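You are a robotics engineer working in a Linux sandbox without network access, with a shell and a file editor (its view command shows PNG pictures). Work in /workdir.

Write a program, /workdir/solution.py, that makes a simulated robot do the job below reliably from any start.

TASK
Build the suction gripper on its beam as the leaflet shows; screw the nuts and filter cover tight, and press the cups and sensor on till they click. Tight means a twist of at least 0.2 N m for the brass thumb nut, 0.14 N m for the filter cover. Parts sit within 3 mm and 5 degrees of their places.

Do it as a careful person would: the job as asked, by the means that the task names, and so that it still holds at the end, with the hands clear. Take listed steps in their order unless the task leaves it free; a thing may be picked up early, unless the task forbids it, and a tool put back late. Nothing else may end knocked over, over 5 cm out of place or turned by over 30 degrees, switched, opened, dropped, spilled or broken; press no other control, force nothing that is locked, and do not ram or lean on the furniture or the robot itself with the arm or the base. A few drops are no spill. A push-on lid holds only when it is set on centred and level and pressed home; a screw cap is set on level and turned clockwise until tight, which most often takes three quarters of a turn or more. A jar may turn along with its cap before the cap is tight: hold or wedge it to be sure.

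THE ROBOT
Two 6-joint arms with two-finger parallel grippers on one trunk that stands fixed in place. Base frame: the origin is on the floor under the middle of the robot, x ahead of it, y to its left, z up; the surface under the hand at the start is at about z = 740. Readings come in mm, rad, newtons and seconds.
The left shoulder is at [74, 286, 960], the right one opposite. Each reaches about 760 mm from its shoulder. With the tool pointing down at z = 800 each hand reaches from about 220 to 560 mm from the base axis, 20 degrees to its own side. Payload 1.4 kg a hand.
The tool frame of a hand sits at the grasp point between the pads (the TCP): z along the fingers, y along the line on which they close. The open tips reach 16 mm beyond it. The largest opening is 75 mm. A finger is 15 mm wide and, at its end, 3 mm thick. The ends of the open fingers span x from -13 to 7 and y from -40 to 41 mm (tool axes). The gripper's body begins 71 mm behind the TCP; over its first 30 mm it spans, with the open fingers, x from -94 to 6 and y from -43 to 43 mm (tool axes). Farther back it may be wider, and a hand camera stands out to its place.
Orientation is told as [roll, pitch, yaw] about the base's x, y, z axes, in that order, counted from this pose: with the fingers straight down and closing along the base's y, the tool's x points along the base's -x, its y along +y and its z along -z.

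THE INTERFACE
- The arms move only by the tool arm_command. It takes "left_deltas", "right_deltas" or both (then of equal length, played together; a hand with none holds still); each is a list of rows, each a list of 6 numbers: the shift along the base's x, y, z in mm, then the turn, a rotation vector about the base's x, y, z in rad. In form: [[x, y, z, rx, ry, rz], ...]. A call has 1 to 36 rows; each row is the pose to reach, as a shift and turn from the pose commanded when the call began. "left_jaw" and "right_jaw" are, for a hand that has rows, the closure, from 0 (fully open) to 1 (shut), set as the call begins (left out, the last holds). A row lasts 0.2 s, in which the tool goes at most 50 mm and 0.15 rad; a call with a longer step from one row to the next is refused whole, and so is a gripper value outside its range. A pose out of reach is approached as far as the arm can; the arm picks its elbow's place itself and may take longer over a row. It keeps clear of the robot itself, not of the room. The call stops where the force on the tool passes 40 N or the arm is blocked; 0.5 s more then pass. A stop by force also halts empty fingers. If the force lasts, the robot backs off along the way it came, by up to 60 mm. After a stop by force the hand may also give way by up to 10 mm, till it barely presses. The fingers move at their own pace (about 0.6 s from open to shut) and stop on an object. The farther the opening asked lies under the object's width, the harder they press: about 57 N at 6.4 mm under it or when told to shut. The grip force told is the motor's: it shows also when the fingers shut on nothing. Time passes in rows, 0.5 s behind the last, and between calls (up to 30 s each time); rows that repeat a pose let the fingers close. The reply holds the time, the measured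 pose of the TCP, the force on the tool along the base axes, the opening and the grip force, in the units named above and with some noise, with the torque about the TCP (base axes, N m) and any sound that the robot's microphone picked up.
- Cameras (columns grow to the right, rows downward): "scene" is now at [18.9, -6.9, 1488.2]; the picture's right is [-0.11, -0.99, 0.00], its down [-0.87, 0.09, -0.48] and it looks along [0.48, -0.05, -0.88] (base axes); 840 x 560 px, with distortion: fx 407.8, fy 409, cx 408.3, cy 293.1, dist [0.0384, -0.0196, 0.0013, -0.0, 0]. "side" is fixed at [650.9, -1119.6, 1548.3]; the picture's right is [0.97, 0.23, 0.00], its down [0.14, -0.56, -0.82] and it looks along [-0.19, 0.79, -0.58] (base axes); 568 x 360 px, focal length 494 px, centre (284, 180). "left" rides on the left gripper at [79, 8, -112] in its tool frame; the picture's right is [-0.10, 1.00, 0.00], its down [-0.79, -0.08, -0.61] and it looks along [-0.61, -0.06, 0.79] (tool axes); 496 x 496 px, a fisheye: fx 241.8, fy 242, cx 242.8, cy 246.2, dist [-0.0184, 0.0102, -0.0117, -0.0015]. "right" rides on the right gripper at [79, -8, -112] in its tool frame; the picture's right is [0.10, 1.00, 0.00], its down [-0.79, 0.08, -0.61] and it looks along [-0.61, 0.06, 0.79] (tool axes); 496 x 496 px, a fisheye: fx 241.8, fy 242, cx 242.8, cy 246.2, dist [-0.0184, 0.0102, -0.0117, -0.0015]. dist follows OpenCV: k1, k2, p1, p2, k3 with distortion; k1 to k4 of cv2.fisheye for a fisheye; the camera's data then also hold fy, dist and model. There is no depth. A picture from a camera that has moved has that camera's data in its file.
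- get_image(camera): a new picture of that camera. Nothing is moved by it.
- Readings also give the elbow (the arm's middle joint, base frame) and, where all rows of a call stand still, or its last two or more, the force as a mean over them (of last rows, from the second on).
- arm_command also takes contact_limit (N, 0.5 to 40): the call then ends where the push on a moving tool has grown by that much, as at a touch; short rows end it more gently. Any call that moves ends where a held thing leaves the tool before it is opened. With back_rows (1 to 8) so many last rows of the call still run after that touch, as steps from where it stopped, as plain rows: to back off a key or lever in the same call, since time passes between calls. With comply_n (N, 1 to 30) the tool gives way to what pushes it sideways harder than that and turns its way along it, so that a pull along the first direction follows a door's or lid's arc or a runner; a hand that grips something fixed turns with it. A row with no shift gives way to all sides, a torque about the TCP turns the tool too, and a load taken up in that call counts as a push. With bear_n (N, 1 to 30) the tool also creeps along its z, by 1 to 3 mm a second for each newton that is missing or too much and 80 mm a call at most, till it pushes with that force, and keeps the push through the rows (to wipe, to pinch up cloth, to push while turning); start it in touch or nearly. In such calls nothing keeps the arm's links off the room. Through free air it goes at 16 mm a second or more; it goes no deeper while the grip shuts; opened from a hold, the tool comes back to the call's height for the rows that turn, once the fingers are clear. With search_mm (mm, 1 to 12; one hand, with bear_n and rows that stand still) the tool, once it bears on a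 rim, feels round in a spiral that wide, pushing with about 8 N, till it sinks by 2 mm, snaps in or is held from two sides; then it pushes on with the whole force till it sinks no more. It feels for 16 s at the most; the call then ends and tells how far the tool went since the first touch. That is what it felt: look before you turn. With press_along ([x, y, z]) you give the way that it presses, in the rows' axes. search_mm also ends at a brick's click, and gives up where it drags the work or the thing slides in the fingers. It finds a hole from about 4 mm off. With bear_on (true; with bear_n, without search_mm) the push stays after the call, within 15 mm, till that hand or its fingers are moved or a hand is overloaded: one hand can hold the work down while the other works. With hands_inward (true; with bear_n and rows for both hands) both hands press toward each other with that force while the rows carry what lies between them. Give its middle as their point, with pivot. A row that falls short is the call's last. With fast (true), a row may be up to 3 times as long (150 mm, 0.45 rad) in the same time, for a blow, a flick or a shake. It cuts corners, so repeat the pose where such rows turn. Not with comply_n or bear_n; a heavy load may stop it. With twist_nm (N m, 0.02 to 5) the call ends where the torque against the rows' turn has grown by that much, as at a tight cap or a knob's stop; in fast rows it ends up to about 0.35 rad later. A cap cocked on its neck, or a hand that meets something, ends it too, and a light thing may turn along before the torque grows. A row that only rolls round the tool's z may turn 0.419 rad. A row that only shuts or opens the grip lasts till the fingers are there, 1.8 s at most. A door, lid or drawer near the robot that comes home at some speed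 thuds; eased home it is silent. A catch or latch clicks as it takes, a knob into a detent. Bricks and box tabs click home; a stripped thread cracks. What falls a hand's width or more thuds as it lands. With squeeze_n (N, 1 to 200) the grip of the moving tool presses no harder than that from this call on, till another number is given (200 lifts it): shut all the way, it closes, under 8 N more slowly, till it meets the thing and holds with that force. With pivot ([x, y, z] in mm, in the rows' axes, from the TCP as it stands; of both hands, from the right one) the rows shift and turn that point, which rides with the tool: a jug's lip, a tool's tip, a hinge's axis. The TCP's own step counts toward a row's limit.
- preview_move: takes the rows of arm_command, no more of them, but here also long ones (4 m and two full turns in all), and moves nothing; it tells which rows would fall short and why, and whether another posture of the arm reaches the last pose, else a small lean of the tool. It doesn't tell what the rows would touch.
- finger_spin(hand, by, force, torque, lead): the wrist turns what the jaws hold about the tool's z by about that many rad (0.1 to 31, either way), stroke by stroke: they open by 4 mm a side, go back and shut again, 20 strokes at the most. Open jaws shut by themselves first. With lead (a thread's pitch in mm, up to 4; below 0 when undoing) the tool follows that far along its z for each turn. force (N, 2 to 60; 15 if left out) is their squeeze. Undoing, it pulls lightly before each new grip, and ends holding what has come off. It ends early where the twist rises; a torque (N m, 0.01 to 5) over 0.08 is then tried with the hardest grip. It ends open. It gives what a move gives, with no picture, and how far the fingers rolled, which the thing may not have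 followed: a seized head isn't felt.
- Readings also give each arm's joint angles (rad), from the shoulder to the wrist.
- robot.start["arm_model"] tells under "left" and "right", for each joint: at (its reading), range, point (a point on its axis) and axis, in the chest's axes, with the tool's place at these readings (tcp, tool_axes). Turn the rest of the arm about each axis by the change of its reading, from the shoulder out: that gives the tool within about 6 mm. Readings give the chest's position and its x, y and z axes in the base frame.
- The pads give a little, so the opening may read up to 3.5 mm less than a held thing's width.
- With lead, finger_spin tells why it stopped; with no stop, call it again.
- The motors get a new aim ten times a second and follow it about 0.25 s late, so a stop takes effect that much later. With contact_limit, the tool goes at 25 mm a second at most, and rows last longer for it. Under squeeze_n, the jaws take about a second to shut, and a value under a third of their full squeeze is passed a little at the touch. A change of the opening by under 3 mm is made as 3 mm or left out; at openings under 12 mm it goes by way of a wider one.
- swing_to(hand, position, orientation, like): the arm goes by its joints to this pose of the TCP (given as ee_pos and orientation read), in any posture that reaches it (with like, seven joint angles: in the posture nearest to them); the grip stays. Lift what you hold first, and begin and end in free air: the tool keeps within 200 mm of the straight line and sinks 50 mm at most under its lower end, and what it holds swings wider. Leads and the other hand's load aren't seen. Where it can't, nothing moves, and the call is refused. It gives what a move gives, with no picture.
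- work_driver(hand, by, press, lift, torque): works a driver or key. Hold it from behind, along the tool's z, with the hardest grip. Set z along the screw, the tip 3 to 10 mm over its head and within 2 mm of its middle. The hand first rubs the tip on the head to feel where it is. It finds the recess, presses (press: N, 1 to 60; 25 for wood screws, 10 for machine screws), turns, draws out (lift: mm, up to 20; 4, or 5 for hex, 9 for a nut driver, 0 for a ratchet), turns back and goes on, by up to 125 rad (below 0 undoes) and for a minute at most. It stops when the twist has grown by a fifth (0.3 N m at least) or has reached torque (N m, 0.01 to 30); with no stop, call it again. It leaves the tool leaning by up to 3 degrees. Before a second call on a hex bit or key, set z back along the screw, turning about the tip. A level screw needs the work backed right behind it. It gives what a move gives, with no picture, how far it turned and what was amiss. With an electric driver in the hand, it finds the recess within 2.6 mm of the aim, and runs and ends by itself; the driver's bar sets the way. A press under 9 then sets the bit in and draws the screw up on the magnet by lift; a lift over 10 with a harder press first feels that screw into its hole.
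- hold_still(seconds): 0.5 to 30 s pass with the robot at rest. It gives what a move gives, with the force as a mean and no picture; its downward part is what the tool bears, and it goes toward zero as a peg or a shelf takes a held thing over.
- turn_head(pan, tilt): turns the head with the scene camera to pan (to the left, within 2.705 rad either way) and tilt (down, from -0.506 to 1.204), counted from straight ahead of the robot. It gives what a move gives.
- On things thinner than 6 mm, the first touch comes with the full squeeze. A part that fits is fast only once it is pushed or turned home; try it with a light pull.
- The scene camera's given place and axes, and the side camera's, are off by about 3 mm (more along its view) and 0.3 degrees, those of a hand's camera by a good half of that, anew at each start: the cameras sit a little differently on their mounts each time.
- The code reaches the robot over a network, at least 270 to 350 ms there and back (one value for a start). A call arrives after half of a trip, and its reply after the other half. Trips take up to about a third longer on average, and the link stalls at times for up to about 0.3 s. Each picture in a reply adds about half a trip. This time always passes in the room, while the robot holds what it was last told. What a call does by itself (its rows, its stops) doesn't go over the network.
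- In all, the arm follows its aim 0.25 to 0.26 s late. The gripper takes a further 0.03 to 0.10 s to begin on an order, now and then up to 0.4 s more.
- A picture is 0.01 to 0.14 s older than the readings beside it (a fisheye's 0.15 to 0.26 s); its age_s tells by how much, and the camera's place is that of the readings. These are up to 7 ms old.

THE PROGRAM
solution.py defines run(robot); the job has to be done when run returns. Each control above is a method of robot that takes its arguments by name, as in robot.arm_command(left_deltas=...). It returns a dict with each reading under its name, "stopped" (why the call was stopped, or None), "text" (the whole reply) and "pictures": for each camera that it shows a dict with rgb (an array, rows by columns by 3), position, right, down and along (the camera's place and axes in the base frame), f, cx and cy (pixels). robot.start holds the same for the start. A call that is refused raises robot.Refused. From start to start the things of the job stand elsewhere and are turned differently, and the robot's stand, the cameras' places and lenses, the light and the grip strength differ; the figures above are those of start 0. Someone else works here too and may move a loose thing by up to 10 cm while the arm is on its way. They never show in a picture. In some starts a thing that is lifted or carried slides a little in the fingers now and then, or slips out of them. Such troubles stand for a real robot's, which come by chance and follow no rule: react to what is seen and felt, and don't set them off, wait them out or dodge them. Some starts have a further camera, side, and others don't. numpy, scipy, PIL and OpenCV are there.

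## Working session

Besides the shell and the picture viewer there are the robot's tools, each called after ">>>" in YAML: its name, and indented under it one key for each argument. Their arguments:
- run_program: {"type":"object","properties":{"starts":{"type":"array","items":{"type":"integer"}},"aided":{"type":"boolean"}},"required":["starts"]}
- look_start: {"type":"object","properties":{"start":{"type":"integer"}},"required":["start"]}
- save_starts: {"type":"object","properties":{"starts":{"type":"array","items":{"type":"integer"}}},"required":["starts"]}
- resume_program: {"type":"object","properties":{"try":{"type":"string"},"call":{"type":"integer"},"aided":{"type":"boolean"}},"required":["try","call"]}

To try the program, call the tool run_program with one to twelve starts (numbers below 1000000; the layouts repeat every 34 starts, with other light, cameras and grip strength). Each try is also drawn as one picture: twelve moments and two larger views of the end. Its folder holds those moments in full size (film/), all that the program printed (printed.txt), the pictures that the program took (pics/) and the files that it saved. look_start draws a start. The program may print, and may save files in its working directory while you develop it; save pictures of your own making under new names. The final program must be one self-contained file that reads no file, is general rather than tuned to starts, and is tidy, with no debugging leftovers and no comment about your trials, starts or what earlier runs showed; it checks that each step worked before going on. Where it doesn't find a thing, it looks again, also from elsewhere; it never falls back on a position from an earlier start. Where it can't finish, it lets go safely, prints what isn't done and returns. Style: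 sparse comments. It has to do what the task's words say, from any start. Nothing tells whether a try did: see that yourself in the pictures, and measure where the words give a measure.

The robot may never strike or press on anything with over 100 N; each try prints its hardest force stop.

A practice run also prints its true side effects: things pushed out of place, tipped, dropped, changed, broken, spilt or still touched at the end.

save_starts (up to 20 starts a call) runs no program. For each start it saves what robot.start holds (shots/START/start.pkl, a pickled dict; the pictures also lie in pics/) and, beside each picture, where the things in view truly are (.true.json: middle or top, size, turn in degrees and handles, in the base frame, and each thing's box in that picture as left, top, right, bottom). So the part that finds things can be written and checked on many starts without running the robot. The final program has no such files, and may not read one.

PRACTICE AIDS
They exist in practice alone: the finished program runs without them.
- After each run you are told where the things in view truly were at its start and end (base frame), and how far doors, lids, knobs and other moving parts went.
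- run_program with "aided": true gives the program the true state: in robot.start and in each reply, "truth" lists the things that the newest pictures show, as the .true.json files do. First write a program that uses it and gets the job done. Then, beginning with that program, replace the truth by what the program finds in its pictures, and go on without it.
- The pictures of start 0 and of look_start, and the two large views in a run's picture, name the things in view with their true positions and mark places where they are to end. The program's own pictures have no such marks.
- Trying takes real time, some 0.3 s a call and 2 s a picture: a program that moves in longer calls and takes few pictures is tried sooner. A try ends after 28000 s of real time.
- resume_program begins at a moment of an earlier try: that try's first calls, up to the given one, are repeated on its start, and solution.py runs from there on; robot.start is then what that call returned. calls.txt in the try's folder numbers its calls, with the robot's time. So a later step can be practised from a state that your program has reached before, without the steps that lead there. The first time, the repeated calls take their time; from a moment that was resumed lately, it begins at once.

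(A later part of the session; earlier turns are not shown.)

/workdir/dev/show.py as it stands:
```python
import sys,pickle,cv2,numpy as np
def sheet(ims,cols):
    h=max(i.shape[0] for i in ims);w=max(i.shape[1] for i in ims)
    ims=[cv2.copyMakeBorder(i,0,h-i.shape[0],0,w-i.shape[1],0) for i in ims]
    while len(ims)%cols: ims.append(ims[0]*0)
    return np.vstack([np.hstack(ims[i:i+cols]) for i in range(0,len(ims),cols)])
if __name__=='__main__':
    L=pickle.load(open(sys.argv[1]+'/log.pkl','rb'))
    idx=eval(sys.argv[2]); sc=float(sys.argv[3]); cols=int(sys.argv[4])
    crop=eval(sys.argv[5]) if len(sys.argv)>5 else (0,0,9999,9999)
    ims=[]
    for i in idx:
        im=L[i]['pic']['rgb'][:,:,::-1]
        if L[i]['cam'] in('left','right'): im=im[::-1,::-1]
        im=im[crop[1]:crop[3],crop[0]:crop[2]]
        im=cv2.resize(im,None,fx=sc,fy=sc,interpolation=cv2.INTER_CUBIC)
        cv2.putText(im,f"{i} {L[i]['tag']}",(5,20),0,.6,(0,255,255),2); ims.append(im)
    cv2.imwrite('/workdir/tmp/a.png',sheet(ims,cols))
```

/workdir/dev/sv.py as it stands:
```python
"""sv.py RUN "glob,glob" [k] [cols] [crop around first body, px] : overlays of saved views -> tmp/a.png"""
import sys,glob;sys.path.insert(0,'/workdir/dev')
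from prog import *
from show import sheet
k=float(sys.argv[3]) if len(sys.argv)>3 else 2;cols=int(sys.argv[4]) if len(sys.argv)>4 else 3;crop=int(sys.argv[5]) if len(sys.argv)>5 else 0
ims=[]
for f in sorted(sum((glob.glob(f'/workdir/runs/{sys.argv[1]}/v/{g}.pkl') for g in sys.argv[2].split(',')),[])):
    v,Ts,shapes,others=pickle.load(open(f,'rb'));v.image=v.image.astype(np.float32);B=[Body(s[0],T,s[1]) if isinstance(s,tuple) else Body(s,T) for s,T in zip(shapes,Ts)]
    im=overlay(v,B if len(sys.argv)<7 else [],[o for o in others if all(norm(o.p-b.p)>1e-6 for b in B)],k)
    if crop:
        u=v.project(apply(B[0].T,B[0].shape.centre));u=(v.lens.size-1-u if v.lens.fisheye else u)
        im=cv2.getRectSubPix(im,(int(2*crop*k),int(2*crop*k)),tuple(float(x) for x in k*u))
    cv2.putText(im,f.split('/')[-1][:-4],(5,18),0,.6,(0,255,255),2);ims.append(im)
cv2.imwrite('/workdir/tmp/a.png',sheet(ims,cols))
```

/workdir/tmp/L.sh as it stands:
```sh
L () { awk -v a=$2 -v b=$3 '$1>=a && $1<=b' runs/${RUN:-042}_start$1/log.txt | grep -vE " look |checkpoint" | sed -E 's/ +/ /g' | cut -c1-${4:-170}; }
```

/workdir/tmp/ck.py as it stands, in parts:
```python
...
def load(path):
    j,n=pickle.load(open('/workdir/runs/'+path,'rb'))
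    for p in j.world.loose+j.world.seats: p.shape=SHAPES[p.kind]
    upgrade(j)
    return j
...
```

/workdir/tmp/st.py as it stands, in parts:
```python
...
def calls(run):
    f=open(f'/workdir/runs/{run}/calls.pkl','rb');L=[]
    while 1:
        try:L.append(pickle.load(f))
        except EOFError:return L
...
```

```bash
cd /workdir; cat src/20_models.py; cat src/40_world.py
```

```text
# ---------------------------------------------------------------- the things

BEAM_TOP = 44.0
STUDS = (-138.7, -46.2, 46.2, 138.7)
STUD_TOP = 68.5
FILTER_Y, FILTER_SEAT, FILTER_PIN, COVER_SEAT = -198.2, 54.8, 69.2, 48.5
SENSOR_Y, SENSOR_PIN = 198.0, 53.5
BAR_FOOT, BAR_TOP = 9.4, 21.4
NIPPLE_Y, NIPPLE_FOOT, NIPPLE_TOP = 56.15, 38.5, 46.7
PLATE_TOP, LEAFLET_SLOPE = 8.0, rad(60)


def lathe(paint, profile, xy=(0, 0)):
    return [Cone(paint, xy, z0, z1, r0, r1) for (z0, r0), (z1, r1) in zip(profile, profile[1:]) if z1 > z0]


def spot(paint, z, r, xy=(0, 0)):
    return Cone(paint, xy, z - 0.05, z + 0.05, r)


def beam_shape():
    solids = [Box("alu", (-15, 15), (-220, 220), (14.4, BEAM_TOP)), Box("jig", (-26, 26), (-236.2, 236.2), (0, 5.5))]
    for s in (-1, 1):
        solids.append(Box("jig", (-19.9, 19.9), (s * 220.5, s * 232.2), (5.5, 24)))
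        solids += [Box("jig", (u * 15.5, u * 25.1), (s * 80.2, s * 104.5), (5.5, 28)) for u in (-1, 1)]
        solids.append(Cone("steel", (0, SENSOR_Y + 10 * s), BEAM_TOP, SENSOR_PIN, 2.5))
    solids += [Cone("steel", (0, y), BEAM_TOP, STUD_TOP, 3) for y in STUDS] + [Box("steel", (15, 28), (-16, 16), (23, 35))]
    solids += lathe("black", [(BEAM_TOP, 14.3), (COVER_SEAT, 14.3), (COVER_SEAT, 11.1), (FILTER_SEAT, 11.1)], (0, FILTER_Y))
    return Shape(solids + [Cone("brass", (0, FILTER_Y), FILTER_SEAT, FILTER_PIN, 3.25)])


def cross_arm_shape():
    solids = [Box("blue", (-10.9, 10.9), (-69.7, 69.7), (10.3, 21.7)), spot("black", 21.7, 3.1)]
    for s in (-1, 1):
        xy = (0, s * NIPPLE_Y)
        solids += [Box("blue", (-10.8, 10.8), (s * 15.7, s * 20.6), (0, 10.3)), Cone("steel", xy, 21.7, 24.8, 6.9),
                   Cone("steel", xy, 24.8, NIPPLE_FOOT, 5.3), Cone("brass", xy, NIPPLE_FOOT, NIPPLE_TOP, 2.85)]
    return Shape(solids)


def plate_shape(width, length, xs, ys):
    slab = Box("plate", (-width / 2, width / 2), (-length / 2, length / 2), (0, PLATE_TOP))
    return Shape([slab] + [Cone("steel", xy, PLATE_TOP, 17, 2.2) for xy in itertools.product(xs, ys)])


BEAM = beam_shape()
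PIN = Shape(lathe("brass", [(0, 2.85), (6.6, 2.85), (8.2, 1.3)]))
PLATES = [plate_shape(86, 180, (-23, 23), (-69, -23, 23, 69)), plate_shape(95, 95, (-28, 28), (-28, 28)),
          plate_shape(56, 110, [0], (-31, 31))]
LEAFLET = Shape([Box("paper", (0, 300), (-211, 211), (-2, 0))])
BELLOWS = lathe("red", [(0, 7.2), (8.2, 7.2), (12.65, 10.8), (16.4, 7.45), (23, 11.4)])
SHAPES = {
    "cross arm": cross_arm_shape(),
    "nut": Shape(lathe("brass", [(0, 6.5), (5.8, 6.5), (5.8, 12.6), (13.9, 12.6)]) + [spot("black", z, 3.1) for z in (0, 13.9)]),
    "cup": Shape(BELLOWS + [spot("mouth", 0, 3.2)]),
    "filter": Shape(lathe("white", [(0, 8.0), (22, 8.0)]) + [spot("jig", z, 3.85) for z in (0, 22)]),
    "cover": Shape(lathe("cover", [(0, 15.75), (12.75, 15.75), (12.75, 14.8), (33.4, 14.8), (35.45, 12.85)])),
    "sensor": Shape([Box("yellow", (-9, 9), (-16.9, 16.9), (0, 29.8))]
                    + [spot("lens", 30.0, 4.6, (0, y)) for y in (-7.3, 7.3)]
                    + [spot("bore", 0.0, 2.6, (0, y)) for y in (-10, 10)]),
}
IN_HAND = {**SHAPES, "cup": Shape(BELLOWS + [spot("mouth", 23, 10.6)])}    # the fingers shade a cup's mouth
NEEDED = {"cross arm": 4, "nut": 4, "cup": 8, "filter": 1, "cover": 1, "sensor": 1}
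ROUND = ("nut", "cup", "filter", "cover")


class Part(Body):
    def __init__(self, kind, T):
        super().__init__(SHAPES[kind], T)
        self.kind, self.doubt, self.score, self.inspected = kind, 1.2, 1.0, False

    @property
    def flipped(self):
        return Part(self.kind, self.T @ twist(np.r_[0, 0, 0, np.pi, 0, 0], self.shape.centre))

    @property
    def upright(self):
        return tilt_of(self.T) < 0.2


def seam(view, sensor):
    """How plainly a view shows the seam of the sensor's case near its foot; below 0 where it is near the other end."""
    eye, heights = apply(inv(sensor.T), view.eye), np.arange(6.9, 23, 0.5)
    across = np.linspace(-0.8, 0.8, 24)
    face = ([9 * np.sign(eye[0])], 16.9 * across) if abs(eye[0]) > 0.7 * abs(eye[1]) else (9 * across, [16.9 * np.sign(eye[1])])
    X = apply(sensor.T, corners(*face, heights)).reshape(len(across), -1, 3)
    X = X[view.shows(X).all(1)]
    if len(X) < 8:
        return 0.0
    shade = np.log(sample(view.image, view.project(X))[..., :2].sum(-1) + 1).mean(0)
    dips = (shade[:-8] + shade[8:]) / 2 - shade[4:-4]
    return dips[:8].max() - dips[-8:].max()


class Seat(Part):
    """The place of a part on the beam or on a cross arm; once filled, that part."""

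    def __init__(self, kind, parent, p, R=None):
        self.parent, self.local = parent, pose(R, p)
        self.filled, self.fast, self.tries = False, False, 0
        super().__init__(kind, self.home)

    @property
    def home(self):
        return self.parent.T @ self.local


def seats_on(beam):
    foot = BEAM_TOP - BAR_FOOT
    bars = [Seat("cross arm", beam, (0, y, foot), rz(np.pi / 2)) for y in STUDS]
    return (bars + [Seat("nut", beam, (0, y, foot + BAR_TOP)) for y in STUDS]
            + [Seat("cup", bar, (0, y, NIPPLE_FOOT)) for y in (-NIPPLE_Y, NIPPLE_Y) for bar in bars]
            + [Seat("filter", beam, (0, FILTER_Y, FILTER_SEAT)), Seat("cover", beam, (0, FILTER_Y, COVER_SEAT)),
               Seat("sensor", beam, (0, SENSOR_Y, BEAM_TOP))])


# ---------------------------------------------------------------- the table

CELL = 2.5
GRID = np.stack(np.meshgrid(np.arange(100, 1020, CELL), np.arange(-620, 620, CELL), indexing="ij"), -1)
OTHER, WOOD, GREY, GOLD, RED, BLUE = range(6)
KINDS_BY_TINT = {BLUE: ["cross arm"], GOLD: ["nut", "sensor"], RED: ["cup"], GREY: ["cover", "filter"]}
TILTS = {"nut": (45, 90, 135), "cup": (80,), "filter": (90,), "cover": (90,)}


def cells(X):
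    ij = np.clip(np.round((X[..., :2] - GRID[0, 0]) / CELL).astype(int), 0, np.array(GRID.shape[:2]) - 1)
    return ij[..., 0], ij[..., 1]


def platform_gap(X):
    return np.hypot(np.maximum(X[..., 0] - PLATFORM[0], 0), np.maximum(X[..., 2] - PLATFORM[1], 0))


def disc(radius):
    n = int(radius / CELL + 0.5)
    return (np.hypot(*np.mgrid[-n:n + 1, -n:n + 1]) * CELL <= radius + 0.5).astype(np.uint8)


def tint_of(colour):
    r, g, b = np.moveaxis(colour, -1, 0)
    rules = [(r > 1.6 * g + 4, RED), (b > 1.5 * r + 6, BLUE), ((g > 1.6 * b + 4) & (r > g), GOLD),
             (b > 0.84 * r, GREY), (g > 70, WOOD)]
    return np.select(*zip(*rules), OTHER).astype(np.uint8)


class Level:
    """What some views show at each cell of a level, apart from the bodies already known."""

    def __init__(self, views, height, area, known, top):
        self.views, self.area = views, area
        self.points = np.c_[GRID[area], np.full(area.sum(), TABLE + height)]
        self.tints, self.greens, self.weights = [], [], []
        for view in views:
            uv = np.zeros(GRID.shape)
            uv[area] = view.project(self.points)
            colour = sample(view.image, uv)[area]
            self.tints.append(tint_of(colour))
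            self.greens.append(colour[:, 1].copy())
            D = self.points - view.eye
            far, ground = norm(D, axis=1), self.points - D * (height - 1) / D[:, 2:]
            self.weights.append(view.shows(self.points) * np.minimum(280 / far, 1.4)**3 * (far < 560) * top[cells(ground)])
        self.doubt = 0.02 + 0.12 * sum(self.weights)
        self.explain(known)

    def explain(self, bodies):
        for view, tints, greens, weights in zip(self.views, self.tints, self.greens, self.weights):
            k = np.flatnonzero(weights)
            D = self.points[k] - view.eye
            depth, colour, who = cast(bodies, view.eye, unit(D))
            k, far, depth, colour = (a[who != -1] for a in (k, norm(D, axis=1), depth, colour))
            alike = (tints[k] != GREY) | ((greens[k] > 0.58 * colour[:, 1]) & (greens[k] < 1.25 * colour[:, 1]))
            weights[k[(depth < far) | ((tint_of(colour) == tints[k]) & alike)]] = 0

    def share(self, tint):
        votes = np.zeros(self.area.shape, np.float32)
        votes[self.area] = sum(w * (t == tint) for t, w in zip(self.tints, self.weights)) / (sum(self.weights) + self.doubt)
        return votes


def find_rectangle(votes, width, length, yaws, rim=8):
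    """The rectangle that stands out best from its rim: how well, and its pose on the table."""
    n = int((np.hypot(width, length) / 2 + rim) / CELL) + 1
    spots, best = np.moveaxis(np.mgrid[-n:n + 1, -n:n + 1], 0, -1) * CELL, (-1, None)
    for yaw in yaws:
        out = (abs(spots @ rz(yaw)[:2, :2]) - [width / 2, length / 2]).max(-1)
        inner = np.clip(0.5 - out / CELL, 0, 1)
        ring = np.clip(0.5 - (out - rim) / CELL, 0, 1) - inner
        merit = cv2.filter2D(votes, -1, inner / inner.sum() - 0.7 * ring / ring.sum(), borderType=cv2.BORDER_CONSTANT)
        ij = np.unravel_index(merit.argmax(), merit.shape)
        if merit[ij] > best[0]:
            best = merit[ij], pose(rz(yaw), (*GRID[ij], TABLE))
    return best


def draw(heights, body):
    """Raises a height map to the top of each of the body's solids."""
    for solid in body.shape.solids:
        X = apply(body.T, solid.hull)
        lo, hi = cells(X.min(0) - CELL), cells(X.max(0) + CELL)
        patch = heights[lo[0]:hi[0] + 1, lo[1]:hi[1] + 1]
        outline = cv2.convexHull(np.round((X[:, :2] - GRID[lo])[:, ::-1] / CELL * 16).astype(np.int32))
        inside = cv2.fillConvexPoly(np.zeros(patch.shape, np.uint8), outline, 1, shift=4) > 0
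        patch[inside] = np.maximum(patch[inside], X[:, 2].max())


class World:
    def __init__(self, beam):
        self.beam, self.seats = beam, seats_on(beam)
        self.plates, self.leaflet, self.loose, self.blobs, self.vacated = [], [], [], [], []
        self.top, self.wall = np.ones(GRID.shape[:2], bool), np.inf

    @property
    def fitted(self):
        return [seat for seat in self.seats if seat.filled]

    @property
    def bars(self):
        return [seat for seat in self.fitted if seat.kind == "cross arm"]

    @property
    def marks(self):
        """The things whose places are known best."""
        return [self.beam] + [seat for seat in self.seats if seat.fast and seat.kind in ("cross arm", "nut")]

    def bodies(self, *without):
        return [b for b in [self.beam] + self.plates + self.leaflet + self.loose + self.fitted if b not in without]

    def around(self, body, reach=150):
        return [b for b in self.bodies(body) if norm(b.centre - body.centre) < b.shape.radius + body.shape.radius + reach]

    def missing(self, kind):
        return max(NEEDED[kind] - sum(p.kind == kind for p in self.loose + self.fitted), 0)

    def ground(self):
        """Heights of the table, the robot's own platform and the leaflet."""
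        heights = np.where(GRID[..., 0] < PLATFORM[0], PLATFORM[1], TABLE).astype(np.float32)
        heights[GRID[..., 0] < 108] = 1000
        for body in self.leaflet:
            foot = (GRID - body.p[:2]) @ rz(yaw_of(body.T))[:2, :2]
            under = (foot[..., 0] > -3) & (abs(foot[..., 1]) < body.shape.hull[:, 1].max() + 3)
            heights[under] += np.minimum((foot[under, 0] + 3) * np.tan(LEAFLET_SLOPE), 270)
        return heights

    def map_table(self, views):
        """Finds the table's top, the leaflet and the plates."""
        everywhere = np.ones(GRID.shape[:2], bool)
        level = Level(views, 1, everywhere, [self.beam], everywhere)
        wood, grey = level.share(WOOD), level.share(GREY)
        _, labels, stats, _ = cv2.connectedComponentsWithStats(cv2.erode((wood > 0.5).astype(np.uint8), disc(4)))
        outline = cv2.findNonZero((labels == 1 + stats[1:, cv2.CC_STAT_AREA].argmax()).astype(np.uint8))
        self.wall = GRID[0, outline[..., 0].max(), 1] + 2 * CELL
        outline = np.round(cv2.boxPoints(cv2.minAreaRect(outline))).astype(np.int32)
        self.top = cv2.dilate(cv2.fillConvexPoly(np.zeros(wood.shape, np.uint8), outline, 1), disc(4)) > 0
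        foot = np.minimum(np.roll(grey, -2, 0), np.roll(wood, 3, 0)) * (abs(GRID[..., 0] - self.beam.p[0] - 150) < 120)
        merit, T = find_rectangle(foot, 8, 420, rad(np.arange(-20, 20.1, 0.5)))
        note('leaflet',merit,T[:3,3])
        self.leaflet = [Body(LEAFLET, T @ pose(ry(-LEAFLET_SLOPE), (-4, 0, 0)))] if merit > 0.25 else []
        votes, self.plates = Level(views, PLATE_TOP, self.top, [self.beam] + self.leaflet, self.top).share(GREY), []
        for shape in PLATES:
            merit, T = find_rectangle(votes, *np.ptp(shape.hull, axis=0)[:2], rad(np.arange(0, 180, 3)))
            if merit > 0.5:
                plate = Body(shape, T)
                locate(self.best_views(views, plate.centre, 4), plate, self.bodies(), [2, 2, 0.01, 1e-4, 1e-4, 0.03], (4, 3, 2))
                self.plates.append(plate)
                footprint = np.zeros_like(votes)
                draw(footprint, plate)
                votes[footprint > 0] = 0

    def best_views(self, views, point, count):
        """The nearest views with a free sight of the point, from different sides."""
        ring = point + corners((-12, 12), (-12, 12), (0, 8))
        known, ranked, chosen = self.bodies(), [], []
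        for view in views:
            far = norm(ring - view.eye, axis=1)
            clear = view.shows(ring) & (cast(known, view.eye, unit(ring - view.eye))[0] > far - 10)
            if clear.mean() > 0.6:
                ranked.append((clear.mean()**2 / far.mean(), view))
        while ranked and len(chosen) < count:
            ranked.sort(key=lambda r: r[0])
            chosen.append(ranked.pop()[1])
            way = unit(chosen[-1].eye - point)
            ranked = [(w * min(1, 0.55 + 0.6 * norm(unit(v.eye - point) - way)), v) for w, v in ranked]
        return chosen

    def resting(self, kind, R, xy, floor=0):
        """A part turned by R with its middle over xy: on the table or a plate, or on a higher floor."""
        shape = SHAPES[kind]
        on_plate = any(p.shape.distance(apply(inv(p.T), [[*xy, TABLE + 4]]))[0] < 0 for p in self.plates)
        z = TABLE + (floor or PLATE_TOP * on_plate) - (shape.hull @ R[2]).min()
        return Part(kind, pose(R, (*(xy - R[:2] @ shape.centre), z)))

    def guesses(self, kind, xy, yaw, usual, floor):
        """Ways in which a part may rest, each with the spread of its fit."""
        flat, turning, free = [5, 5, 0.01, 1e-4, 1e-4, 1e-4], [5, 5, 0.01, 1e-4, 1e-4, 0.2], [5, 5, 2, 0.15, 0.15, 0.25]
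        ways = [rz(a) for a in np.arange(12) * np.pi / 6]
        if kind == "cross arm":
            turns = [(rz(yaw), turning)] if usual else [(rz(yaw) @ ry(rad(a)), free) for a in (90, -90, 110, -110)]
        elif kind == "sensor":
            faces = (ry(np.pi / 2), np.eye(3), rx(np.pi)) if usual else (rx(np.pi / 2),)
            turns = [(R @ face, turning) for face in faces for R in ways[:6 if abs(face[2, 2]) > 0.5 else 12]]
        elif usual:
            turns = [(np.eye(3), flat)] + [(rx(np.pi), flat)] * (kind in ("nut", "cup"))
        else:
            turns = [(R @ ry(rad(a)), free) for a in TILTS[kind] for R in ways] + [(rx(np.pi), flat)] * (kind == "cover")
        return [(self.resting(kind, R, xy, floor), spread) for R, spread in turns]

    def identify(self, views, kinds, xy, yaw, floor):
        """The kind and pose that best explain the edges round a spot: score and part."""
        views = self.best_views(views, np.r_[xy, TABLE + floor + 12], 3)
        others = [b for b in self.bodies() if norm(b.centre[:2] - xy) < b.shape.radius + 150]
        best = (0.0, None)
        for usual in (True, False):
            for kind in kinds if best[0] < 0.7 else ():
                tried = [(locate(views[:1], part, others, spread, (6, 4, 3, 2)), part, spread)
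                         for part, spread in self.guesses(kind, xy, yaw, usual, floor)]
                for _, part, spread in sorted(tried, key=lambda t: -t[0])[:6]:
                    locate(views[::-1], part, others, spread, (4, 3, 2))
                    score = locate(views, part, others, np.minimum(spread, [1, 1, 1, 0.05, 0.05, 0.05]), (3, 2))
                    score -= 0.1 * (not usual or part.T[2, 2] < -0.9) + 0.06 * max(abs(self.support_gap(part, others)) - 1.5, 0)
                    best = max(best, (score, part), key=lambda b: b[0])
        if best[1] and best[1].kind == "sensor" and sum(seam(view, best[1]) for view in views) < -0.03:
            best[1].T = best[1].flipped.T
        return best

    @staticmethod
    def support_gap(part, others):
        """How far a part floats over what is under and round it; below 0 where it overlaps."""
        X = apply(part.T, np.vstack([part.shape.hull, part.shape.centre]))
        return min([X[:, 2].min() - TABLE] + [b.shape.distance(apply(inv(b.T), X)).min() for b in others])

    def search(self, views):
        """Adds the parts that the views show and that are not yet known, on the table and on the work."""
        (taken, work), self.blobs = np.zeros((2, *self.top.shape), np.float32), []
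        for body in self.leaflet:
            draw(taken, body)
        draw(work, self.beam)
        top = cv2.erode(self.top.astype(np.uint8), disc(3)) > 0
        area = top & (cv2.dilate(taken, disc(6)) == 0) & (work == 0) & (GRID[..., 0] < 860)
        for body in self.bars:
            draw(work, body)
        found = self.search_level(Level(views, 12, area, self.bodies(), top), KINDS_BY_TINT)
        if self.missing("filter") or self.missing("cover"):
            found += self.search_level(Level(views, 22, area, self.bodies(), top), [GREY])
        for floor in (BEAM_TOP, BEAM_TOP - BAR_FOOT + BAR_TOP) if self.bars else ():
            area = cv2.dilate((abs(work - TABLE - floor) < 1).astype(np.uint8), disc(8)) > 0
            tints = [tint for tint in (GOLD, RED) if any(map(self.missing, KINDS_BY_TINT[tint]))]
            found += self.search_level(Level(views, floor + 9, area, self.bodies(), top), tints, floor) if tints else []
        return found

    def search_level(self, level, tints, floor=0):
        taken, spot, found = np.zeros(GRID.shape[:2], np.float32), disc(7), []
        for part in self.loose:
            draw(taken, part)
        for tint in tints:
            kinds, untried = KINDS_BY_TINT[tint], (cv2.dilate(taken, disc(4)) == 0).astype(np.float32)
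            for _ in range(NEEDED[kinds[0]] + 5):
                votes = level.share(tint) * untried
                dense = cv2.filter2D(votes, -1, spot / spot.sum())
                if dense.max() < (0.4 if tint == GREY else 0.5) or (tint == GREY and not any(map(self.missing, kinds))):
                    break
                if tint == BLUE:
                    merit, T = find_rectangle(votes, 22, 140, rad(np.arange(0, 180, 6)))
                    xy, yaw = T[:2, 3], yaw_of(T)
                    if merit < 0.3:
                        break
                else:
                    xy, yaw = GRID[np.unravel_index(dense.argmax(), dense.shape)], 0.0
                    for _ in range(4):
                        w = (votes > 0.6 * dense.max()) * (norm(GRID - xy, axis=-1) < 24) + 1e-12
                        xy = np.tensordot(w, GRID, 2) / w.sum()
                score, part = self.identify(level.views, kinds, xy, yaw, floor)
                note('  blob', kinds, floor, xy, float(dense.max()), score, part and (part.kind, part.centre.round(1), round(np.degrees(tilt_of(part.T)))))
                untried[norm(GRID - xy, axis=-1) < 20] = 0
                if part and score + 0.4 * dense.max() > (0.62 if self.missing(part.kind) and not floor else 0.75):
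                    part.score = score
                    self.loose.append(part)
                    found.append(part)
                    level.explain([part])
                else:
                    self.blobs.append((score + 0.4 * dense.max(), kinds, xy))
        return found

    def suspects(self):
        """Spots of the right colour for a missing part at which the last search made out nothing."""
        blobs = sorted(self.blobs, key=lambda blob: -blob[0])
        return [xy for merit, kinds, xy in blobs if merit > 0.33 and any(map(self.missing, kinds))]

    def absent(self, view, part, fit):
        """Whether a view shows plainly that the part is not where it was."""
        if fit.count < 15 or fit.score > 0.4:
            return False
        points = apply(fit.D @ part.T, part.shape.centre + 0.6 * (part.shape.edges(UP)[0] - part.shape.centre))
        points = points[view.shows(points)]
        _, colour, who = cast([part.moved(fit.D)] + self.around(part), view.eye, unit(points - view.eye))
        if (who == 0).sum() < 20:
            return False
        seen = sample(view.image, view.project(points[who == 0])[None])[0]
        glare = seen[:, 1] > 1.2 * COLOUR["table"][1]
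        agree = np.mean(glare | (tint_of(seen) == tint_of(colour[who == 0])))
        note('   absent?', part.kind, part.centre, fit.score, fit.count, agree)
        return agree < (0.7 if fit.score < 0.08 else 0.5)

    def recheck(self, view, point, without):
        """Forgets the parts near a point that have been moved, and returns them."""
        near = [p for p in self.loose if p is not without and norm(p.centre - point) < 130 + p.shape.radius
                and not any(norm(p.centre - place) < 6 for place in self.vacated)]
        spread = [2.5, 2.5, 1.0, 1e-4, 1e-4, 0.03]
        gone = [p for p in near if self.absent(view, p, view.fit([p], self.around(p), spread, (5, 3, 2), p.centre))]
        self.loose = [p for p in self.loose if p not in gone]
        self.vacated += [p.centre for p in gone]
        return gone
```

```bash
cd /workdir; grep -h " closed 2[01]" runs/046_*/log.txt | awk '{print $4, $5}' | tr '\n' ';' | cut -c1-900; echo; export RUN=046; . tmp/L.sh; grep -n "not in the fingers" runs/04[3-6]_*/log.txt | cut -c1-150; L 9 286 312 200
```

```text
21.2 58.6;20.9 59.2;20.6 1.0;20.3 1.8;21.0 56.2;20.6 1.8;20.6 1.3;21.2 51.0;20.4 1.3;20.6 1.3;21.1 52.4;20.3 1.8;20.7 1.4;20.3 1.4;21.1 55.6;20.5 0.7;20.1 2.1;21.1 49.5;20.5 1.0;20.5 1.1;21.0 56.5;20.3 1.7;20.6 0.8;21.1 52.1;20.4 1.8;20.4 1.2;21.1 54.2;20.5 1.6;20.5 1.4;21.2 59.9;20.4 0.9;20.4 1.6;21.2 57.2;21.1 58.1;20.5 1.2;20.4 1.6;21.0 54.9;20.6 1.2;20.6 1.3;20.2 1.7;

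runs/043_start29/log.txt:739: 967 2188.7 TROUBLE Moved('the cup is not in the fingers')
runs/043_start29/log.txt:766: 992 2236.4 TROUBLE Moved('the cup is not in the fingers')
runs/043_start36/log.txt:337: 445 1033.6 TROUBLE Moved('the nut is not in the fingers')
runs/043_start57/log.txt:71:  71  160.6 TROUBLE Moved('the nut is not in the fingers')
runs/043_start57/log.txt:123: 136  305.4 TROUBLE Moved('the cross arm is not in the fingers')
runs/045_start15/log.txt:83:  76  169.3 TROUBLE Moved('the nut is not in the fingers')
runs/045_start15/log.txt:209: 255  598.5 TROUBLE Moved('the cup is not in the fingers')
runs/045_start27/log.txt:63:  56  140.3 TROUBLE Moved('the cross arm is not in the fingers')
runs/045_start3/log.txt:219: 272  665.7 TROUBLE Moved('the cup is not in the fingers')
runs/046_start1/log.txt:61:  57  148.7 TROUBLE Moved('the cross arm is not in the fingers')
runs/046_start12/log.txt:310: 349  808.7 TROUBLE Moved('the filter is not in the fingers')
runs/046_start26/log.txt:113: 112  246.3 TROUBLE Moved('the nut is not in the fingers')
runs/046_start5/log.txt:58:  49  120.2 TROUBLE Moved('the cross arm is not in the fingers')
runs/046_start9/log.txt:476: 537 1164.2 TROUBLE Moved('the sensor is not in the fingers')
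 288 656.2 held cup 0.89 86 [ 0.41 -0.27 -0.38 -0.02 -0.03 -0. ] 20.6 range -0.54 -0.63
 288 656.2 pin 0.38 16 [ 0.04 -0.3 0.08]
 288 656.2 hover [-0.01 -0.04] [-0.55 -0.24] [ 0.37 -0.27 11.11] [ 0.75 -0.38] [([486.0, 24.0, 834.0], 1, 54.0, [822.0, 845.0])]
 290 658.5 held cup 0.88 84 [ 0.04 -0.02 0.45 -0.05 -0.14 -0. ] 20.6 range -1.37 -0.63
 290 658.5 pin 0.19 12 [ 0.01 -0.21 0.03]
 290 658.5 TAP [-0.01 -0.04] [-0.55 -0.24] [-0.09 -0.16 9.86] 9.78 [ 0.81 -0.43] [([485.0, 24.0, 833.0], 1, 54.0, [822.0, 845.0])]
 292 660.9 held cup 0.3 82 [ 0.02 -0.14 0.74 0.18 0.26 0. ] 20.6 range -1.47 -0.63
 292 660.9 slid? 0.85 76 [-0.27 -0.19 3.72 -3.94 -6.14 -0.09]
 292 660.9 pin 0.31 12 [-0.05 -0.12 -0.03]
 292 660.9 TAP [-0.01 -0.04] [-0.55 -0.24] [ 0.55 -0.49 9.96] 10.44 [-6.06 -0.1 ] [([484.0, 25.0, 833.0], 8, 52.0, [820.0, 845.0])]
 292 660.9 touched [ 1.6 -0.38]
 301 674.0 held cup 0.78 77 [-2.16 1.47 2.55 -0.57 -0.49 -0.08] 20.4 range -4.9 -0.62
 301 674.0 pin 0.52 28 [-0.12 -1.49 -0. ]
 305 679.3 held cup 0.8 75 [-2.2 1.51 2.16 -0.3 -0.14 -0.06] 20.4 range -4.67 -0.62
 305 679.3 pin 0.42 18 [-0.17 -0.2 -0.16]
 305 679.3 hover [0. 0.] [ 0.08 -0.1 ] [ 0.92 -0.14 10.78] [-6.62 0.28] [([483.0, 26.0, 836.0], 8, 52.0, [823.0, 848.0])]
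 307 681.6 held cup 0.04 69 [-0.9 0.61 0.85 0.02 0.02 0. ] 20.4 range -2.48 -0.63
 307 681.6 slid? 0.52 71 [ 1.05 -0.73 -4.28 -2.47 -4.18 -0.06]
 307 681.6 pin 0.0 0 [0. 0. 0.]
 307 681.6 TAP [0. 0.] [ 0.08 -0.1 ] [-0.45 -0.04 0.75] 0.33 [-10.6 0.31] [([479.0, 28.0, 829.0], 41, 39.0, [811.0, 846.0])]
 309 685.3 ! heard=thud
 311 687.7 measure cup 0.02 77 [-0.02 -0.02 1.46 0. -0. 0. ]
 311 687.7 absent? cup [490.85 28.33 826.08] 0.02 77.0 0.0
```

```bash
cd /workdir; cat src/50_plan.py
```

```text
# ---------------------------------------------------------------- planning

GRIP = (1.0, 0, 8)              # tool axes: the middle of a hold
TIP = (6.0, 0, 15.5)            # where the shut fingers press
PINCH = (2.0, 0, 14.5)          # and a hold with their very ends
LEAN_STEP = rad(5)
LEANS, HEADINGS = np.arange(-7, 14) * LEAN_STEP, rad(np.arange(-180, 180, 7.5))
RELAY = 3.0                     # cost of setting a part down and taking it up again

# A handle closes along one of the part's axes, or on something round where the axis is None.
Handle = namedtuple("Handle", "point axis width cost lift reach roll", defaults=(0, 0, GRIP, 0))
HANDLES = {
    "cross arm": [Handle((0, y, 22), 0, 22, cost) for y, cost in ((0, 0), (-28, 2), (28, 2), (-56, 6), (56, 6))]
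    + [Handle((0, y, 35), None, 10.6, 7) for y in (-NIPPLE_Y, NIPPLE_Y)],
    "nut": [Handle((0, 0, 13), None, 25.5), Handle((0, 0, 13), None, 25.5, 2, 4.5), Handle((0, 0, 7), 2, 13.9, 5)],
    "cup": [Handle((0, 0, 13), None, 22.8), Handle((0, 0, 13), None, 22.8, 2, 5.5), Handle((0, 0, 11.5), 2, 23, 5)],
    "filter": [Handle((0, 0, 16), None, 16), Handle((0, 0, 16), None, 16, 2, 5.5), Handle((0, 0, 11), 2, 22, 4)],
    "cover": [Handle((0, 0, 24), None, 29.6), Handle((0, 0, 17.7), 2, 35.4, 4)],
    "sensor": [Handle((0, 0, 20), 1, 33.8), Handle((0, 0, 20), 0, 18, 0.5), Handle((0, 0, 15), 2, 29.8, 3)],
}
ROLLS = (0, 15, -15, 30, -30, 45, -45)
HANDLES["nut"] += [Handle((0, 0, 13), None, 25.5, 6 + abs(a) / 15, 0.5, PINCH, rad(a)) for a in ROLLS]
HANDLES["cup"] += [Handle((0, 0, 13), None, 22.8, 6 + abs(a) / 15, lift, PINCH, rad(a)) for a in ROLLS for lift in (2, 6.5)]
Hold = namedtuple("Hold", "arm handle opening point headings costs")
Move = namedtuple("Move", "cost part hold heading lean seat spot end_heading end_lean", defaults=(None,) * 8)
NO_MOVE = Move(np.inf)


def cheapest(moves):
    return min(moves, key=lambda move: move.cost, default=NO_MOVE)


def lowest_index(costs):
    return np.unravel_index(costs.argmin(), costs.shape)


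def grasp_pose(point, heading, lean, reach=GRIP, roll=0.0):
    return tool_pose(point, heading, lean, roll) @ pose(None, np.negative(reach))


def heading_and_lean(T):
    along = T[:3, 2] @ rz(yaw_of(T))
    return yaw_of(T), np.arctan2(along[0], -along[2])


@functools.lru_cache(None)
def hand_cloud(hand, opening, closed=None):
    """Points on the fingers, open and closed, on the gripper's body, the camera and the wrist, in tool axes."""
    z = np.arange(16, -72, -3.0)
    back, front, thick = (np.interp(-z, -FINGER[:, 0], FINGER[:, k]) for k in (1, 2, 3))
    faces = [0 * z + opening / 2, thick + opening / 2] + ([0 * z + closed / 2] if closed else [])
    fingers = [np.c_[x, s * y, z] for s in (-1, 1) for x in (back, front) for y in faces]
    tips = corners((-0.5, 2, 4.5), (-opening / 2 - 1, opening / 2 + 1), [16])
    across = np.linspace(-44, 44, 15)
    body = [corners(np.linspace(-94, 13, 16), across, [-69]), corners((-94, 13), across, (-76, -84, -92, -100)),
            corners(np.linspace(-82, 1, 8), (-44, 44), (-84, -100))]
    camera = apply(nominal_mount(SIDE[hand]), corners((-12, -4, 4, 12), (-12, -4, 4, 12), (-22, -10, 2)))
    wrist = WRIST + 58 * unit(corners(*[(-3, -1, 1, 3)] * 3))
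    return np.vstack(fingers + [tips] + body + [camera, wrist]).astype(np.float32)


class Relief:
    """Height map of the table, widened by several margins."""

    MARGINS = (0, 2.5, 5, 7.5, 10)

    def __init__(self, world, without=(), ghosts=()):
        heights, bodies = world.ground(), world.bodies(*without, *world.leaflet) + list(ghosts)
        for body in bodies:
            draw(heights, body)
        self.levels, self.wall = [cv2.dilate(heights, disc(margin)) for margin in self.MARGINS], world.wall
        self.roofs = [body for body in bodies if isinstance(body, Seat) and body.kind == "cross arm"]

    def overhang(self, part):
        """The cost of lifting a part from beside or under the cross arms."""
        X = apply(part.T, part.shape.edges(UP)[0])
        X = X[X[:, 2] < TABLE + BEAM_TOP + 5]
        X[:, 2] = TABLE + BEAM_TOP + 5
        room = min([roof.shape.distance(apply(inv(roof.T), X)).min(initial=99) for roof in self.roofs] + [99])
        return np.inf if room < 1 and part.centre[2] < TABLE + BEAM_TOP else 0.1 * max(8 - room, 0)**2

    @staticmethod
    def place(poses, cloud):
        poses = poses.astype(np.float32)
        return cloud @ poses[:, :3, :3].transpose(0, 2, 1) + poses[:, None, :3, 3]

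    def clearance(self, poses, cloud):
        """Room round the cloud at each pose; room under it counts for more than room beside it."""
        X = self.place(poses, cloud)
        (i, j), z = cells(X), X[..., 2]
        room, near = np.full(z.shape, 12.0), z - self.levels[-1][i, j] < 5
        i, j, z = i[near], j[near], z[near]
        room[near] = np.min([np.hypot(max(margin - CELL / 2, 0), 2.5 * np.maximum(z - heights[i, j], 0))
                             for margin, heights in zip(self.MARGINS, self.levels)], 0)
        return np.minimum(room.min(1), 0.5 * (self.wall - X[..., 1].max(1)))

    def headroom(self, poses, cloud):
        X = self.place(poses, cloud)
        return (X[..., 2] - cv2.dilate(self.levels[-1], disc(10))[cells(X)]).min(1)


def lean_cost(lean):
    return ((lean - rad(18)) / rad(28))**2


def rate(arm, relief, point, headings, gaps, reach=GRIP, fine=False, roll=0.0):
    """How awkward it is to have the hand at a point, for each heading and lean; fine work wants a well bent elbow."""
    T = np.tile(np.eye(4), (len(headings), len(LEANS), 1, 1))
    leaning = np.array([tool_pose(0, 0, lean, roll)[:3, :3] for lean in LEANS])
    T[..., :3, :3] = np.array([rz(h) for h in headings])[:, None] @ leaning
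    T[..., :3, 3] = point - T[..., :3, :3] @ reach
    slack = np.minimum(arm.slack(T), arm.slack(raised(T, 30)) + 0.06)
    room = np.zeros(slack.shape)
    room[slack > 0.12] = relief.clearance(T[slack > 0.12], hand_cloud(arm.name, *map(round, gaps)))
    turn = wrap(headings - bearing(point - shoulder(arm.name)))[:, None]
    costs = lean_cost(LEANS) + (turn / rad(75))**2 + 20 * np.maximum(0.45 - slack, 0)**2 + 0.14 * np.maximum(7.5 - room, 0)**2
    costs = costs + 12 * np.maximum((1.1 if fine else 0.95) - inverse(arm.name, T)[..., 2], 0)**2
    eye = (T @ arm.seat)[..., :3, 3]
    costs = costs + 0.05 * np.maximum(46 - platform_gap(eye), 0)**2 + 4 * behind_platform(eye, point)
    for spot, heading, lean in arm.failures:
        if norm(spot[:2] - point[:2]) < 25:
            costs = costs + 4 * np.exp(-(wrap(headings - heading)[:, None] / rad(35))**2 - ((LEANS - lean) / rad(20))**2)
    return np.where(room > 1.5, costs, np.inf)


def closings(part, handle):
    """Where the fingers take a handle, and the headings at which they close level on it."""
    point, axis = apply(part.T, handle.point), part.T[:3, 2]
    point[2] = max(point[2], apply(part.T, part.shape.hull)[:, 2].min() + 12.5) + handle.lift
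    if handle.axis is None:
        return point, HEADINGS if abs(axis[2]) > 0.97 else bearing(axis) + np.array([0, np.pi])
    across = part.T[:3, handle.axis]
    return point, bearing(across) + np.array([-0.5, 0.5] if abs(across[2]) < 0.25 else []) * np.pi


def tippings(part, heading, roll=0.0):
    """Ways to set down a part held at this heading: lean steps to make, the tip that leaves it at rest, and the cost."""
    ahead, aside, up = part.T[:3, 2] @ rz(heading)
    if roll:
        return [(-steps, 0.0, 0.5 * (steps - abs(roll) / rad(25))**2) for steps in range(4)]
    if part.upright or abs(aside) > 0.3:
        return [(0, 0.0, 0.0)]
    ways = []
    for rest in (0, np.pi / 2, -np.pi / 2, np.pi):
        tip = wrap(np.arctan2(ahead, up) - rest)
        for steps in range(-len(LEANS) + 1, len(LEANS)):
            short = abs(tip - steps * LEAN_STEP)
            if short < rad(19) and abs(steps) <= abs(tip) / LEAN_STEP + 0.5:
                ways.append((steps, tip, (short / rad(14))**2))
    return ways


def stepped(costs, steps):
    """Costs over the leans, read so many steps further on."""
    k = np.arange(len(LEANS)) + steps
    return np.where((k >= 0) & (k < len(LEANS)), costs[..., k % len(LEANS)], np.inf)


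class Planner:
    """Chooses hands, holds and places for the things as they stand now."""

    def __init__(self, world, arms):
        self.world, self.arms, self.relief, self.placings = world, arms, Relief(world), {}

    def holds(self, part, relief):
        found, best, overhang = [], np.inf, relief.overhang(part)
        for handle, (spare, extra) in itertools.product(HANDLES[part.kind], ((16, 0), (9, 1.5))):
            point, headings = closings(part, handle)
            extra += handle.cost + overhang
            standing = len(headings) > 2
            if len(headings) == 0 or extra == np.inf or (best < extra + 1 if standing else handle.reach == PINCH):
                continue
            trailing = (part.centre - point)[:2] @ [np.cos(headings), np.sin(headings)] < -15
            for arm in self.arms:
                gaps = handle.width + spare, handle.width - 2
                costs = rate(arm, relief, point, headings, gaps, handle.reach, roll=handle.roll) + extra
                costs[np.ix_(trailing, LEANS > rad(31))] = np.inf
                if np.isfinite(costs.min()):
                    found.append(Hold(arm, handle, handle.width + spare, point, headings, costs))
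                    best = min(best, costs.min())
        return found

    def effort(self, part, relief):
        """The cost of the easiest hold on a part."""
        return min([hold.costs.min() for hold in self.holds(part, relief)] + [np.inf])

    def placing(self, seat, arm, handle, turn):
        """Headings and costs for holding a part at its seat, with room to turn it to and fro."""
        key = seat, arm, handle, turn
        if key not in self.placings:
            point, headings = closings(Part(seat.kind, seat.home @ pose(rz(turn))), handle)
            costs = sum(rate(arm, self.relief, point, headings + swing, [handle.width + 12], fine=True) for swing in (-0.22, 0.22))
            self.placings[key] = headings, costs + 3.0 * (LEANS < 0)
        return self.placings[key]

    def ease(self, seat):
        handles = [handle for handle in HANDLES[seat.kind] if handle.cost < 3]
        return min(self.placing(seat, arm, handle, 0)[1].min() + handle.cost for arm in self.arms for handle in handles)

    def direct(self, part, holds, seat):
        """The best way to carry a part to its seat in one hold."""
        moves = []
        for hold in [hold for hold in holds if part.upright and hold.handle.reach == GRIP]:
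            if part.kind in ROUND:
                headings, costs = self.placing(seat, hold.arm, hold.handle, 0)
                total = hold.costs.min(0) + costs.min(0)
                k = total.argmin()
                moves.append(Move(total[k], part, hold, hold.headings[hold.costs[:, k].argmin()], LEANS[k],
                                  seat, None, headings[costs[:, k].argmin()], LEANS[k]))
            for turn in (0, np.pi) if hold.handle.axis is not None and hold.handle.cost < 3 else ():
                headings, costs = self.placing(seat, hold.arm, hold.handle, turn)
                i, k = lowest_index(hold.costs + costs)
                moves.append(Move(hold.costs[i, k] + costs[i, k], part, hold, hold.headings[i], LEANS[k],
                                  seat, None, headings[i], LEANS[k]))
        return cheapest(moves)

    def ghosts(self, kind, bars=None):
        """What will stand on the beam, or on some of its cross arms, by the last part of a kind."""
        order = list(NEEDED)
        return [seat for seat in self.world.seats if not seat.filled and order.index(seat.kind) <= order.index(kind)
                and (bars is None or any(abs(seat.p[1] - bar.p[1]) < 20 for bar in bars))]

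    def spots(self, without):
        """Free places on the table, and a map of the room round each cell."""
        taken = np.zeros(GRID.shape[:2], np.float32)
        for body in self.world.bodies(without) + self.ghosts("sensor"):
            draw(taken, body)
        room = cv2.distanceTransform(((taken == 0) & self.world.top).astype(np.uint8), cv2.DIST_L2, 5) * CELL
        reach = np.array([norm(GRID - shoulder(hand)[:2], axis=-1) for hand in SIDE])
        merit = np.where((room > 27) & (reach.min(0) < 620), np.minimum(room, 50) - 0.04 * abs(reach - 470).mean(0), -99)
        found = []
        while merit.max() > -99 and len(found) < 22:
            found.append(GRID[lowest_index(-merit)])
            merit[norm(GRID - found[-1], axis=-1) < 50] = -99
        return found, room

    def onward(self, part, relief, seats):
        """What it will cost to bring a part to one of the seats from where it would then rest."""
        holds, ease = self.holds(part, relief), min([*map(self.ease, seats), 50])
        relays = 2 + 2 * round(tilt_of(part.T) / (np.pi / 2))
        costs = [hold.costs.min() + relays * RELAY + ease for hold in holds] + [np.inf]
        if part.upright:
            return min(costs + [self.direct(part, holds, seat).cost for seat in seats])
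        for hold in holds:
            for heading, row in zip(hold.headings, hold.costs) if len(hold.headings) == 2 else ():
                costs += [(row + stepped(lean_cost(LEANS), steps)).min() + cost + RELAY + ease
                          for steps, tip, cost in tippings(part, heading)
                          if (ry(-tip) @ rz(-heading) @ part.T[:3, 2])[2] > 0.9]
        return min(costs)

    def puts(self, part, holds, spots):
        """Ways to set a part down elsewhere: the move, the part at rest there, and a key for its like."""
        relief, headings, tables = Relief(self.world, [part]), HEADINGS[::2], {}
        for hold in holds:
            spins = part.kind in ROUND and len(hold.headings) > 2
            for i in [None] if spins else np.argsort(hold.costs.min(1))[:2]:
                rows = hold.costs.argmin(0) if spins else np.full(len(LEANS), i)
                pick, heading = hold.costs[rows, np.arange(len(LEANS))], hold.headings[rows[0]]
                local = pose(rz(-heading)) @ shifted(part.T, -hold.point)
                for steps, tip, extra in tippings(part, heading, hold.handle.roll):
                    if not np.isfinite((pick + stepped(0 * LEANS, steps)).min()):
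                        continue
                    tipped = pose(ry(-steps * LEAN_STEP)) @ local
                    height = max(round(0.5 - apply(tipped, part.shape.hull)[:, 2].min() / 2) * 2 - 1, 13)
                    rest = ry(-tip) @ local[:3, :3]
                    plain = part.kind in ROUND and rest[2, 2] > 0.9
                    for n, spot in enumerate(spots):
                        key = hold.arm, n, height, hold.opening, hold.handle.reach
                        if key not in tables:
                            tables[key] = rate(hold.arm, relief, np.r_[spot, TABLE + height], headings, [hold.opening], key[-1])
                        total = pick + stepped(tables[key], steps) + extra + RELAY
                        for j in [lowest_index(total)[0]] if plain else np.flatnonzero(np.isfinite(total.min(1))):
                            k, R = total[j].argmin(), rz(headings[j])
                            move = Move(total[j, k], part, hold, hold.headings[rows[k]], LEANS[k],
                                        None, spot, headings[j], LEANS[k] + steps * LEAN_STEP)
                            xy = spot + R[:2] @ apply(tipped, part.shape.centre)
                            yield move, R @ rest, xy, (n, plain or tuple(np.round(5 * R @ rest)[:, 1:].flat))

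    def relocation(self, part, holds, seats, in_the_way=False):
        """The best way to set a part down where it is easier to take to one of the seats."""
        later, (spots, room) = Relief(self.world, [part], self.ghosts(part.kind)), self.spots(None if in_the_way else part)
        outline, ease = part.shape.edges(UP)[0], min([*map(self.ease, seats), 50])
        best, known, staying = NO_MOVE, {}, self.onward(part, later, seats)
        for move, R, xy, key in sorted(self.puts(part, holds, spots), key=lambda put: put[0].cost):
            if move.cost + ease >= best.cost:
                break
            if move.cost + ease + (RELAY + 2) * (R[2, 2] < 0.9) >= best.cost:
                continue
            if key not in known:
                there = self.world.resting(part.kind, R, xy)
                free = room[cells(apply(there.T, outline))].min()
                known[key] = min(self.onward(there, later, seats), 99) + (max(36 - free, 0) / 14)**2 if free > 10 else np.inf
            if known[key] < min(staying, 99) - 1 or in_the_way:
                best = cheapest([best, move._replace(cost=move.cost + known[key])])
        return best

    def open_seats(self, kind):
        return [seat for seat in self.world.seats if seat.kind == kind and not seat.filled]

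    def clearing(self, part):
        """The best way to get a part away from where it is."""
        return self.relocation(part, self.holds(part, Relief(self.world, [part])), self.open_seats(part.kind), True)

    def unloading(self, arm, part, handle):
        """The best way to set down a part that is in the hand."""
        heading, lean = heading_and_lean(arm.tool)
        costs = np.where(abs(LEANS - lean) == abs(LEANS - lean).min(), 0, np.inf)[None]
        hold = Hold(arm, handle, handle.width + 14, apply(arm.tool, handle.reach), np.array([heading]), costs)
        return self.relocation(part, [hold], self.open_seats(part.kind), True)

    def next_move(self, kind):
        parts, seats = [part for part in self.world.loose if part.kind == kind], self.open_seats(kind)
        holds = [self.holds(part, Relief(self.world, [part])) for part in parts]
        effort = np.array([min([hold.costs.min() for hold in ways] + [200]) for ways in holds])
        direct = [[self.direct(part, ways, seat) for seat in seats] for part, ways in zip(parts, holds)]
        relayed = effort[:, None] + RELAY + np.minimum([self.ease(seat) for seat in seats], 200)
        costs = np.minimum([[move.cost for move in row] for row in direct], relayed + 1.5)
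        due = np.array([seat.p[0] > max(other.p[0] for other in seats) - 50 for seat in seats])
        later = [self.effort(part, Relief(self.world, [part], self.ghosts(kind))) for part in parts]
        urge = np.minimum(later, effort + 20) - effort
        pairs = [(i, j) for i, j in zip(*linear_sum_assignment(costs * (1 + 0.2 * due) - np.outer(urge, due)))]
        for i, j in sorted(pairs, key=lambda p: (not due[p[1]], costs[p] - urge[p[0]])):
            move = direct[i][j]
            if move.cost > relayed[i, j] + 0.5:
                move = cheapest([move, self.relocation(parts[i], holds[i], [seats[j]])])
            if np.isfinite(move.cost):
                return self.rescue(move) or move
        neighbours = {other for part in parts for other in self.world.loose
                      if other is not part and norm(other.centre - part.centre) < other.shape.radius + 50}
        return cheapest(map(self.clearing, [*parts, *neighbours]))

    def rescue(self, move):
        """A move for a part that this cross arm and what goes on it would shut in, or that is out of reach."""
        if move.seat is None or move.part.kind != "cross arm":
            return None
        bars, bare = self.world.bars + [move.seat], Relief(self.world, self.world.loose)
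        for part in sorted(self.world.loose, key=lambda part: part.p[0]):
            if part is not move.part and part.centre[0] > self.world.beam.p[0] - 150:
                later = self.effort(part, Relief(self.world, [part], self.ghosts(part.kind, bars)))
                if later > 4 and (later > self.effort(part, Relief(self.world, [part])) + 1.5 or self.effort(part, bare) > 7):
                    clearing = self.clearing(part)
                    if clearing.cost < 40:
                        return clearing
        return None

    def stance(self, point, seat):
        """The best hand for pressing at a point, with its heading and lean."""
        relief = Relief(self.world, [seat])
        tables = [rate(arm, relief, point, HEADINGS, [0], TIP, True) + 6 * np.maximum(rad(30) - LEANS, 0) for arm in self.arms]
        n, i, k = lowest_index(np.array(tables))
        if not np.isfinite(tables[n][i, k]):
            raise Trouble(f"no room to press the {seat.kind}")
        return self.arms[n], HEADINGS[i], LEANS[k]

    def sweep(self, seat, opening):
        """The best hand and lean for screwing a part, and the headings between which it turns."""
        relief, point, best = Relief(self.world, [seat]), apply(seat.home, HANDLES[seat.kind][0].point), (np.inf,)
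        for arm in self.arms:
            costs = rate(arm, relief, point, HEADINGS, [opening]) + 3.0 * (LEANS < 0)
            for steps in range(3, 17):
                window = np.array([np.roll(costs, -n, 0) for n in range(steps + 1)])
                total = window.max(0) + window.mean(0) + 3 * (16 / steps - 1)
                i, k = lowest_index(total)
                if total[i, k] < best[0]:
                    best = total[i, k], arm, LEANS[k], HEADINGS[i] + steps * rad(7.5), HEADINGS[i]
        if not np.isfinite(best[0]):
            raise Trouble(f"no room to turn the {seat.kind}")
        return best[1:]
```

```bash
cd /workdir; export RUN=046; . tmp/L.sh; L 9 528 545 200; python3 - <<'E'
import pickle,glob
c=pickle.load(open('runs/045_start3/calls.pkl','rb'))
print(type(c), len(c), c[0] if not isinstance(c,dict) else list(c)[:5])
E
cat tmp/c1.py; python3 dev/sv.py 046_start9 "053[3-7]*held*" 4 2 200 >/dev/null
```

```text
 532 1151.0 at grasp [-3.31 0.27 1.83 -0.07 1.06 0.13]
 533 1153.7 closed 33.4 43.3 []
 537 1164.2 held sensor 0.39 27 [ 0.26 0.21 0.57 0.22 -0.09 -0.07] 33.4 range 0.0 -0.0
 537 1164.2 slid? 0.59 17 [-0.12 0.67 0.04 -0.54 3. -0.15]
 537 1164.2 absent? sensor [474.42 146.3 772.25] 0.39 27.65 0.47
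 537 1164.2 TROUBLE Moved('the sensor is not in the fingers')
<class 'tuple'> 3 start
import pickle,sys,numpy as np
np.set_printoptions(precision=2,suppress=True,linewidth=220)
run,a,b,h=sys.argv[1],int(sys.argv[2]),int(sys.argv[3]),sys.argv[4]
f=open(f'/workdir/runs/{run}/calls.pkl','rb');n=0
while True:
    try: name,kw,r=pickle.load(f)
    except EOFError: break
    if a<=n<=b and name!='get_image':
        rows=kw.get(h+'_deltas',[])
        print(n,round(r['t'],1),len(rows),np.array(rows[-1]) if rows else '', {k:v for k,v in kw.items() if 'delta' not in k},'pos',np.array(r[h+'_ee_pos']),'F',np.array(r.get(h+'_mean force',r[h+'_contact_force'])),'q',np.delete(r[h+'_joint angles'],2).round(3).tolist(),r['stopped'])
    n+=1
    if n>b: break
```

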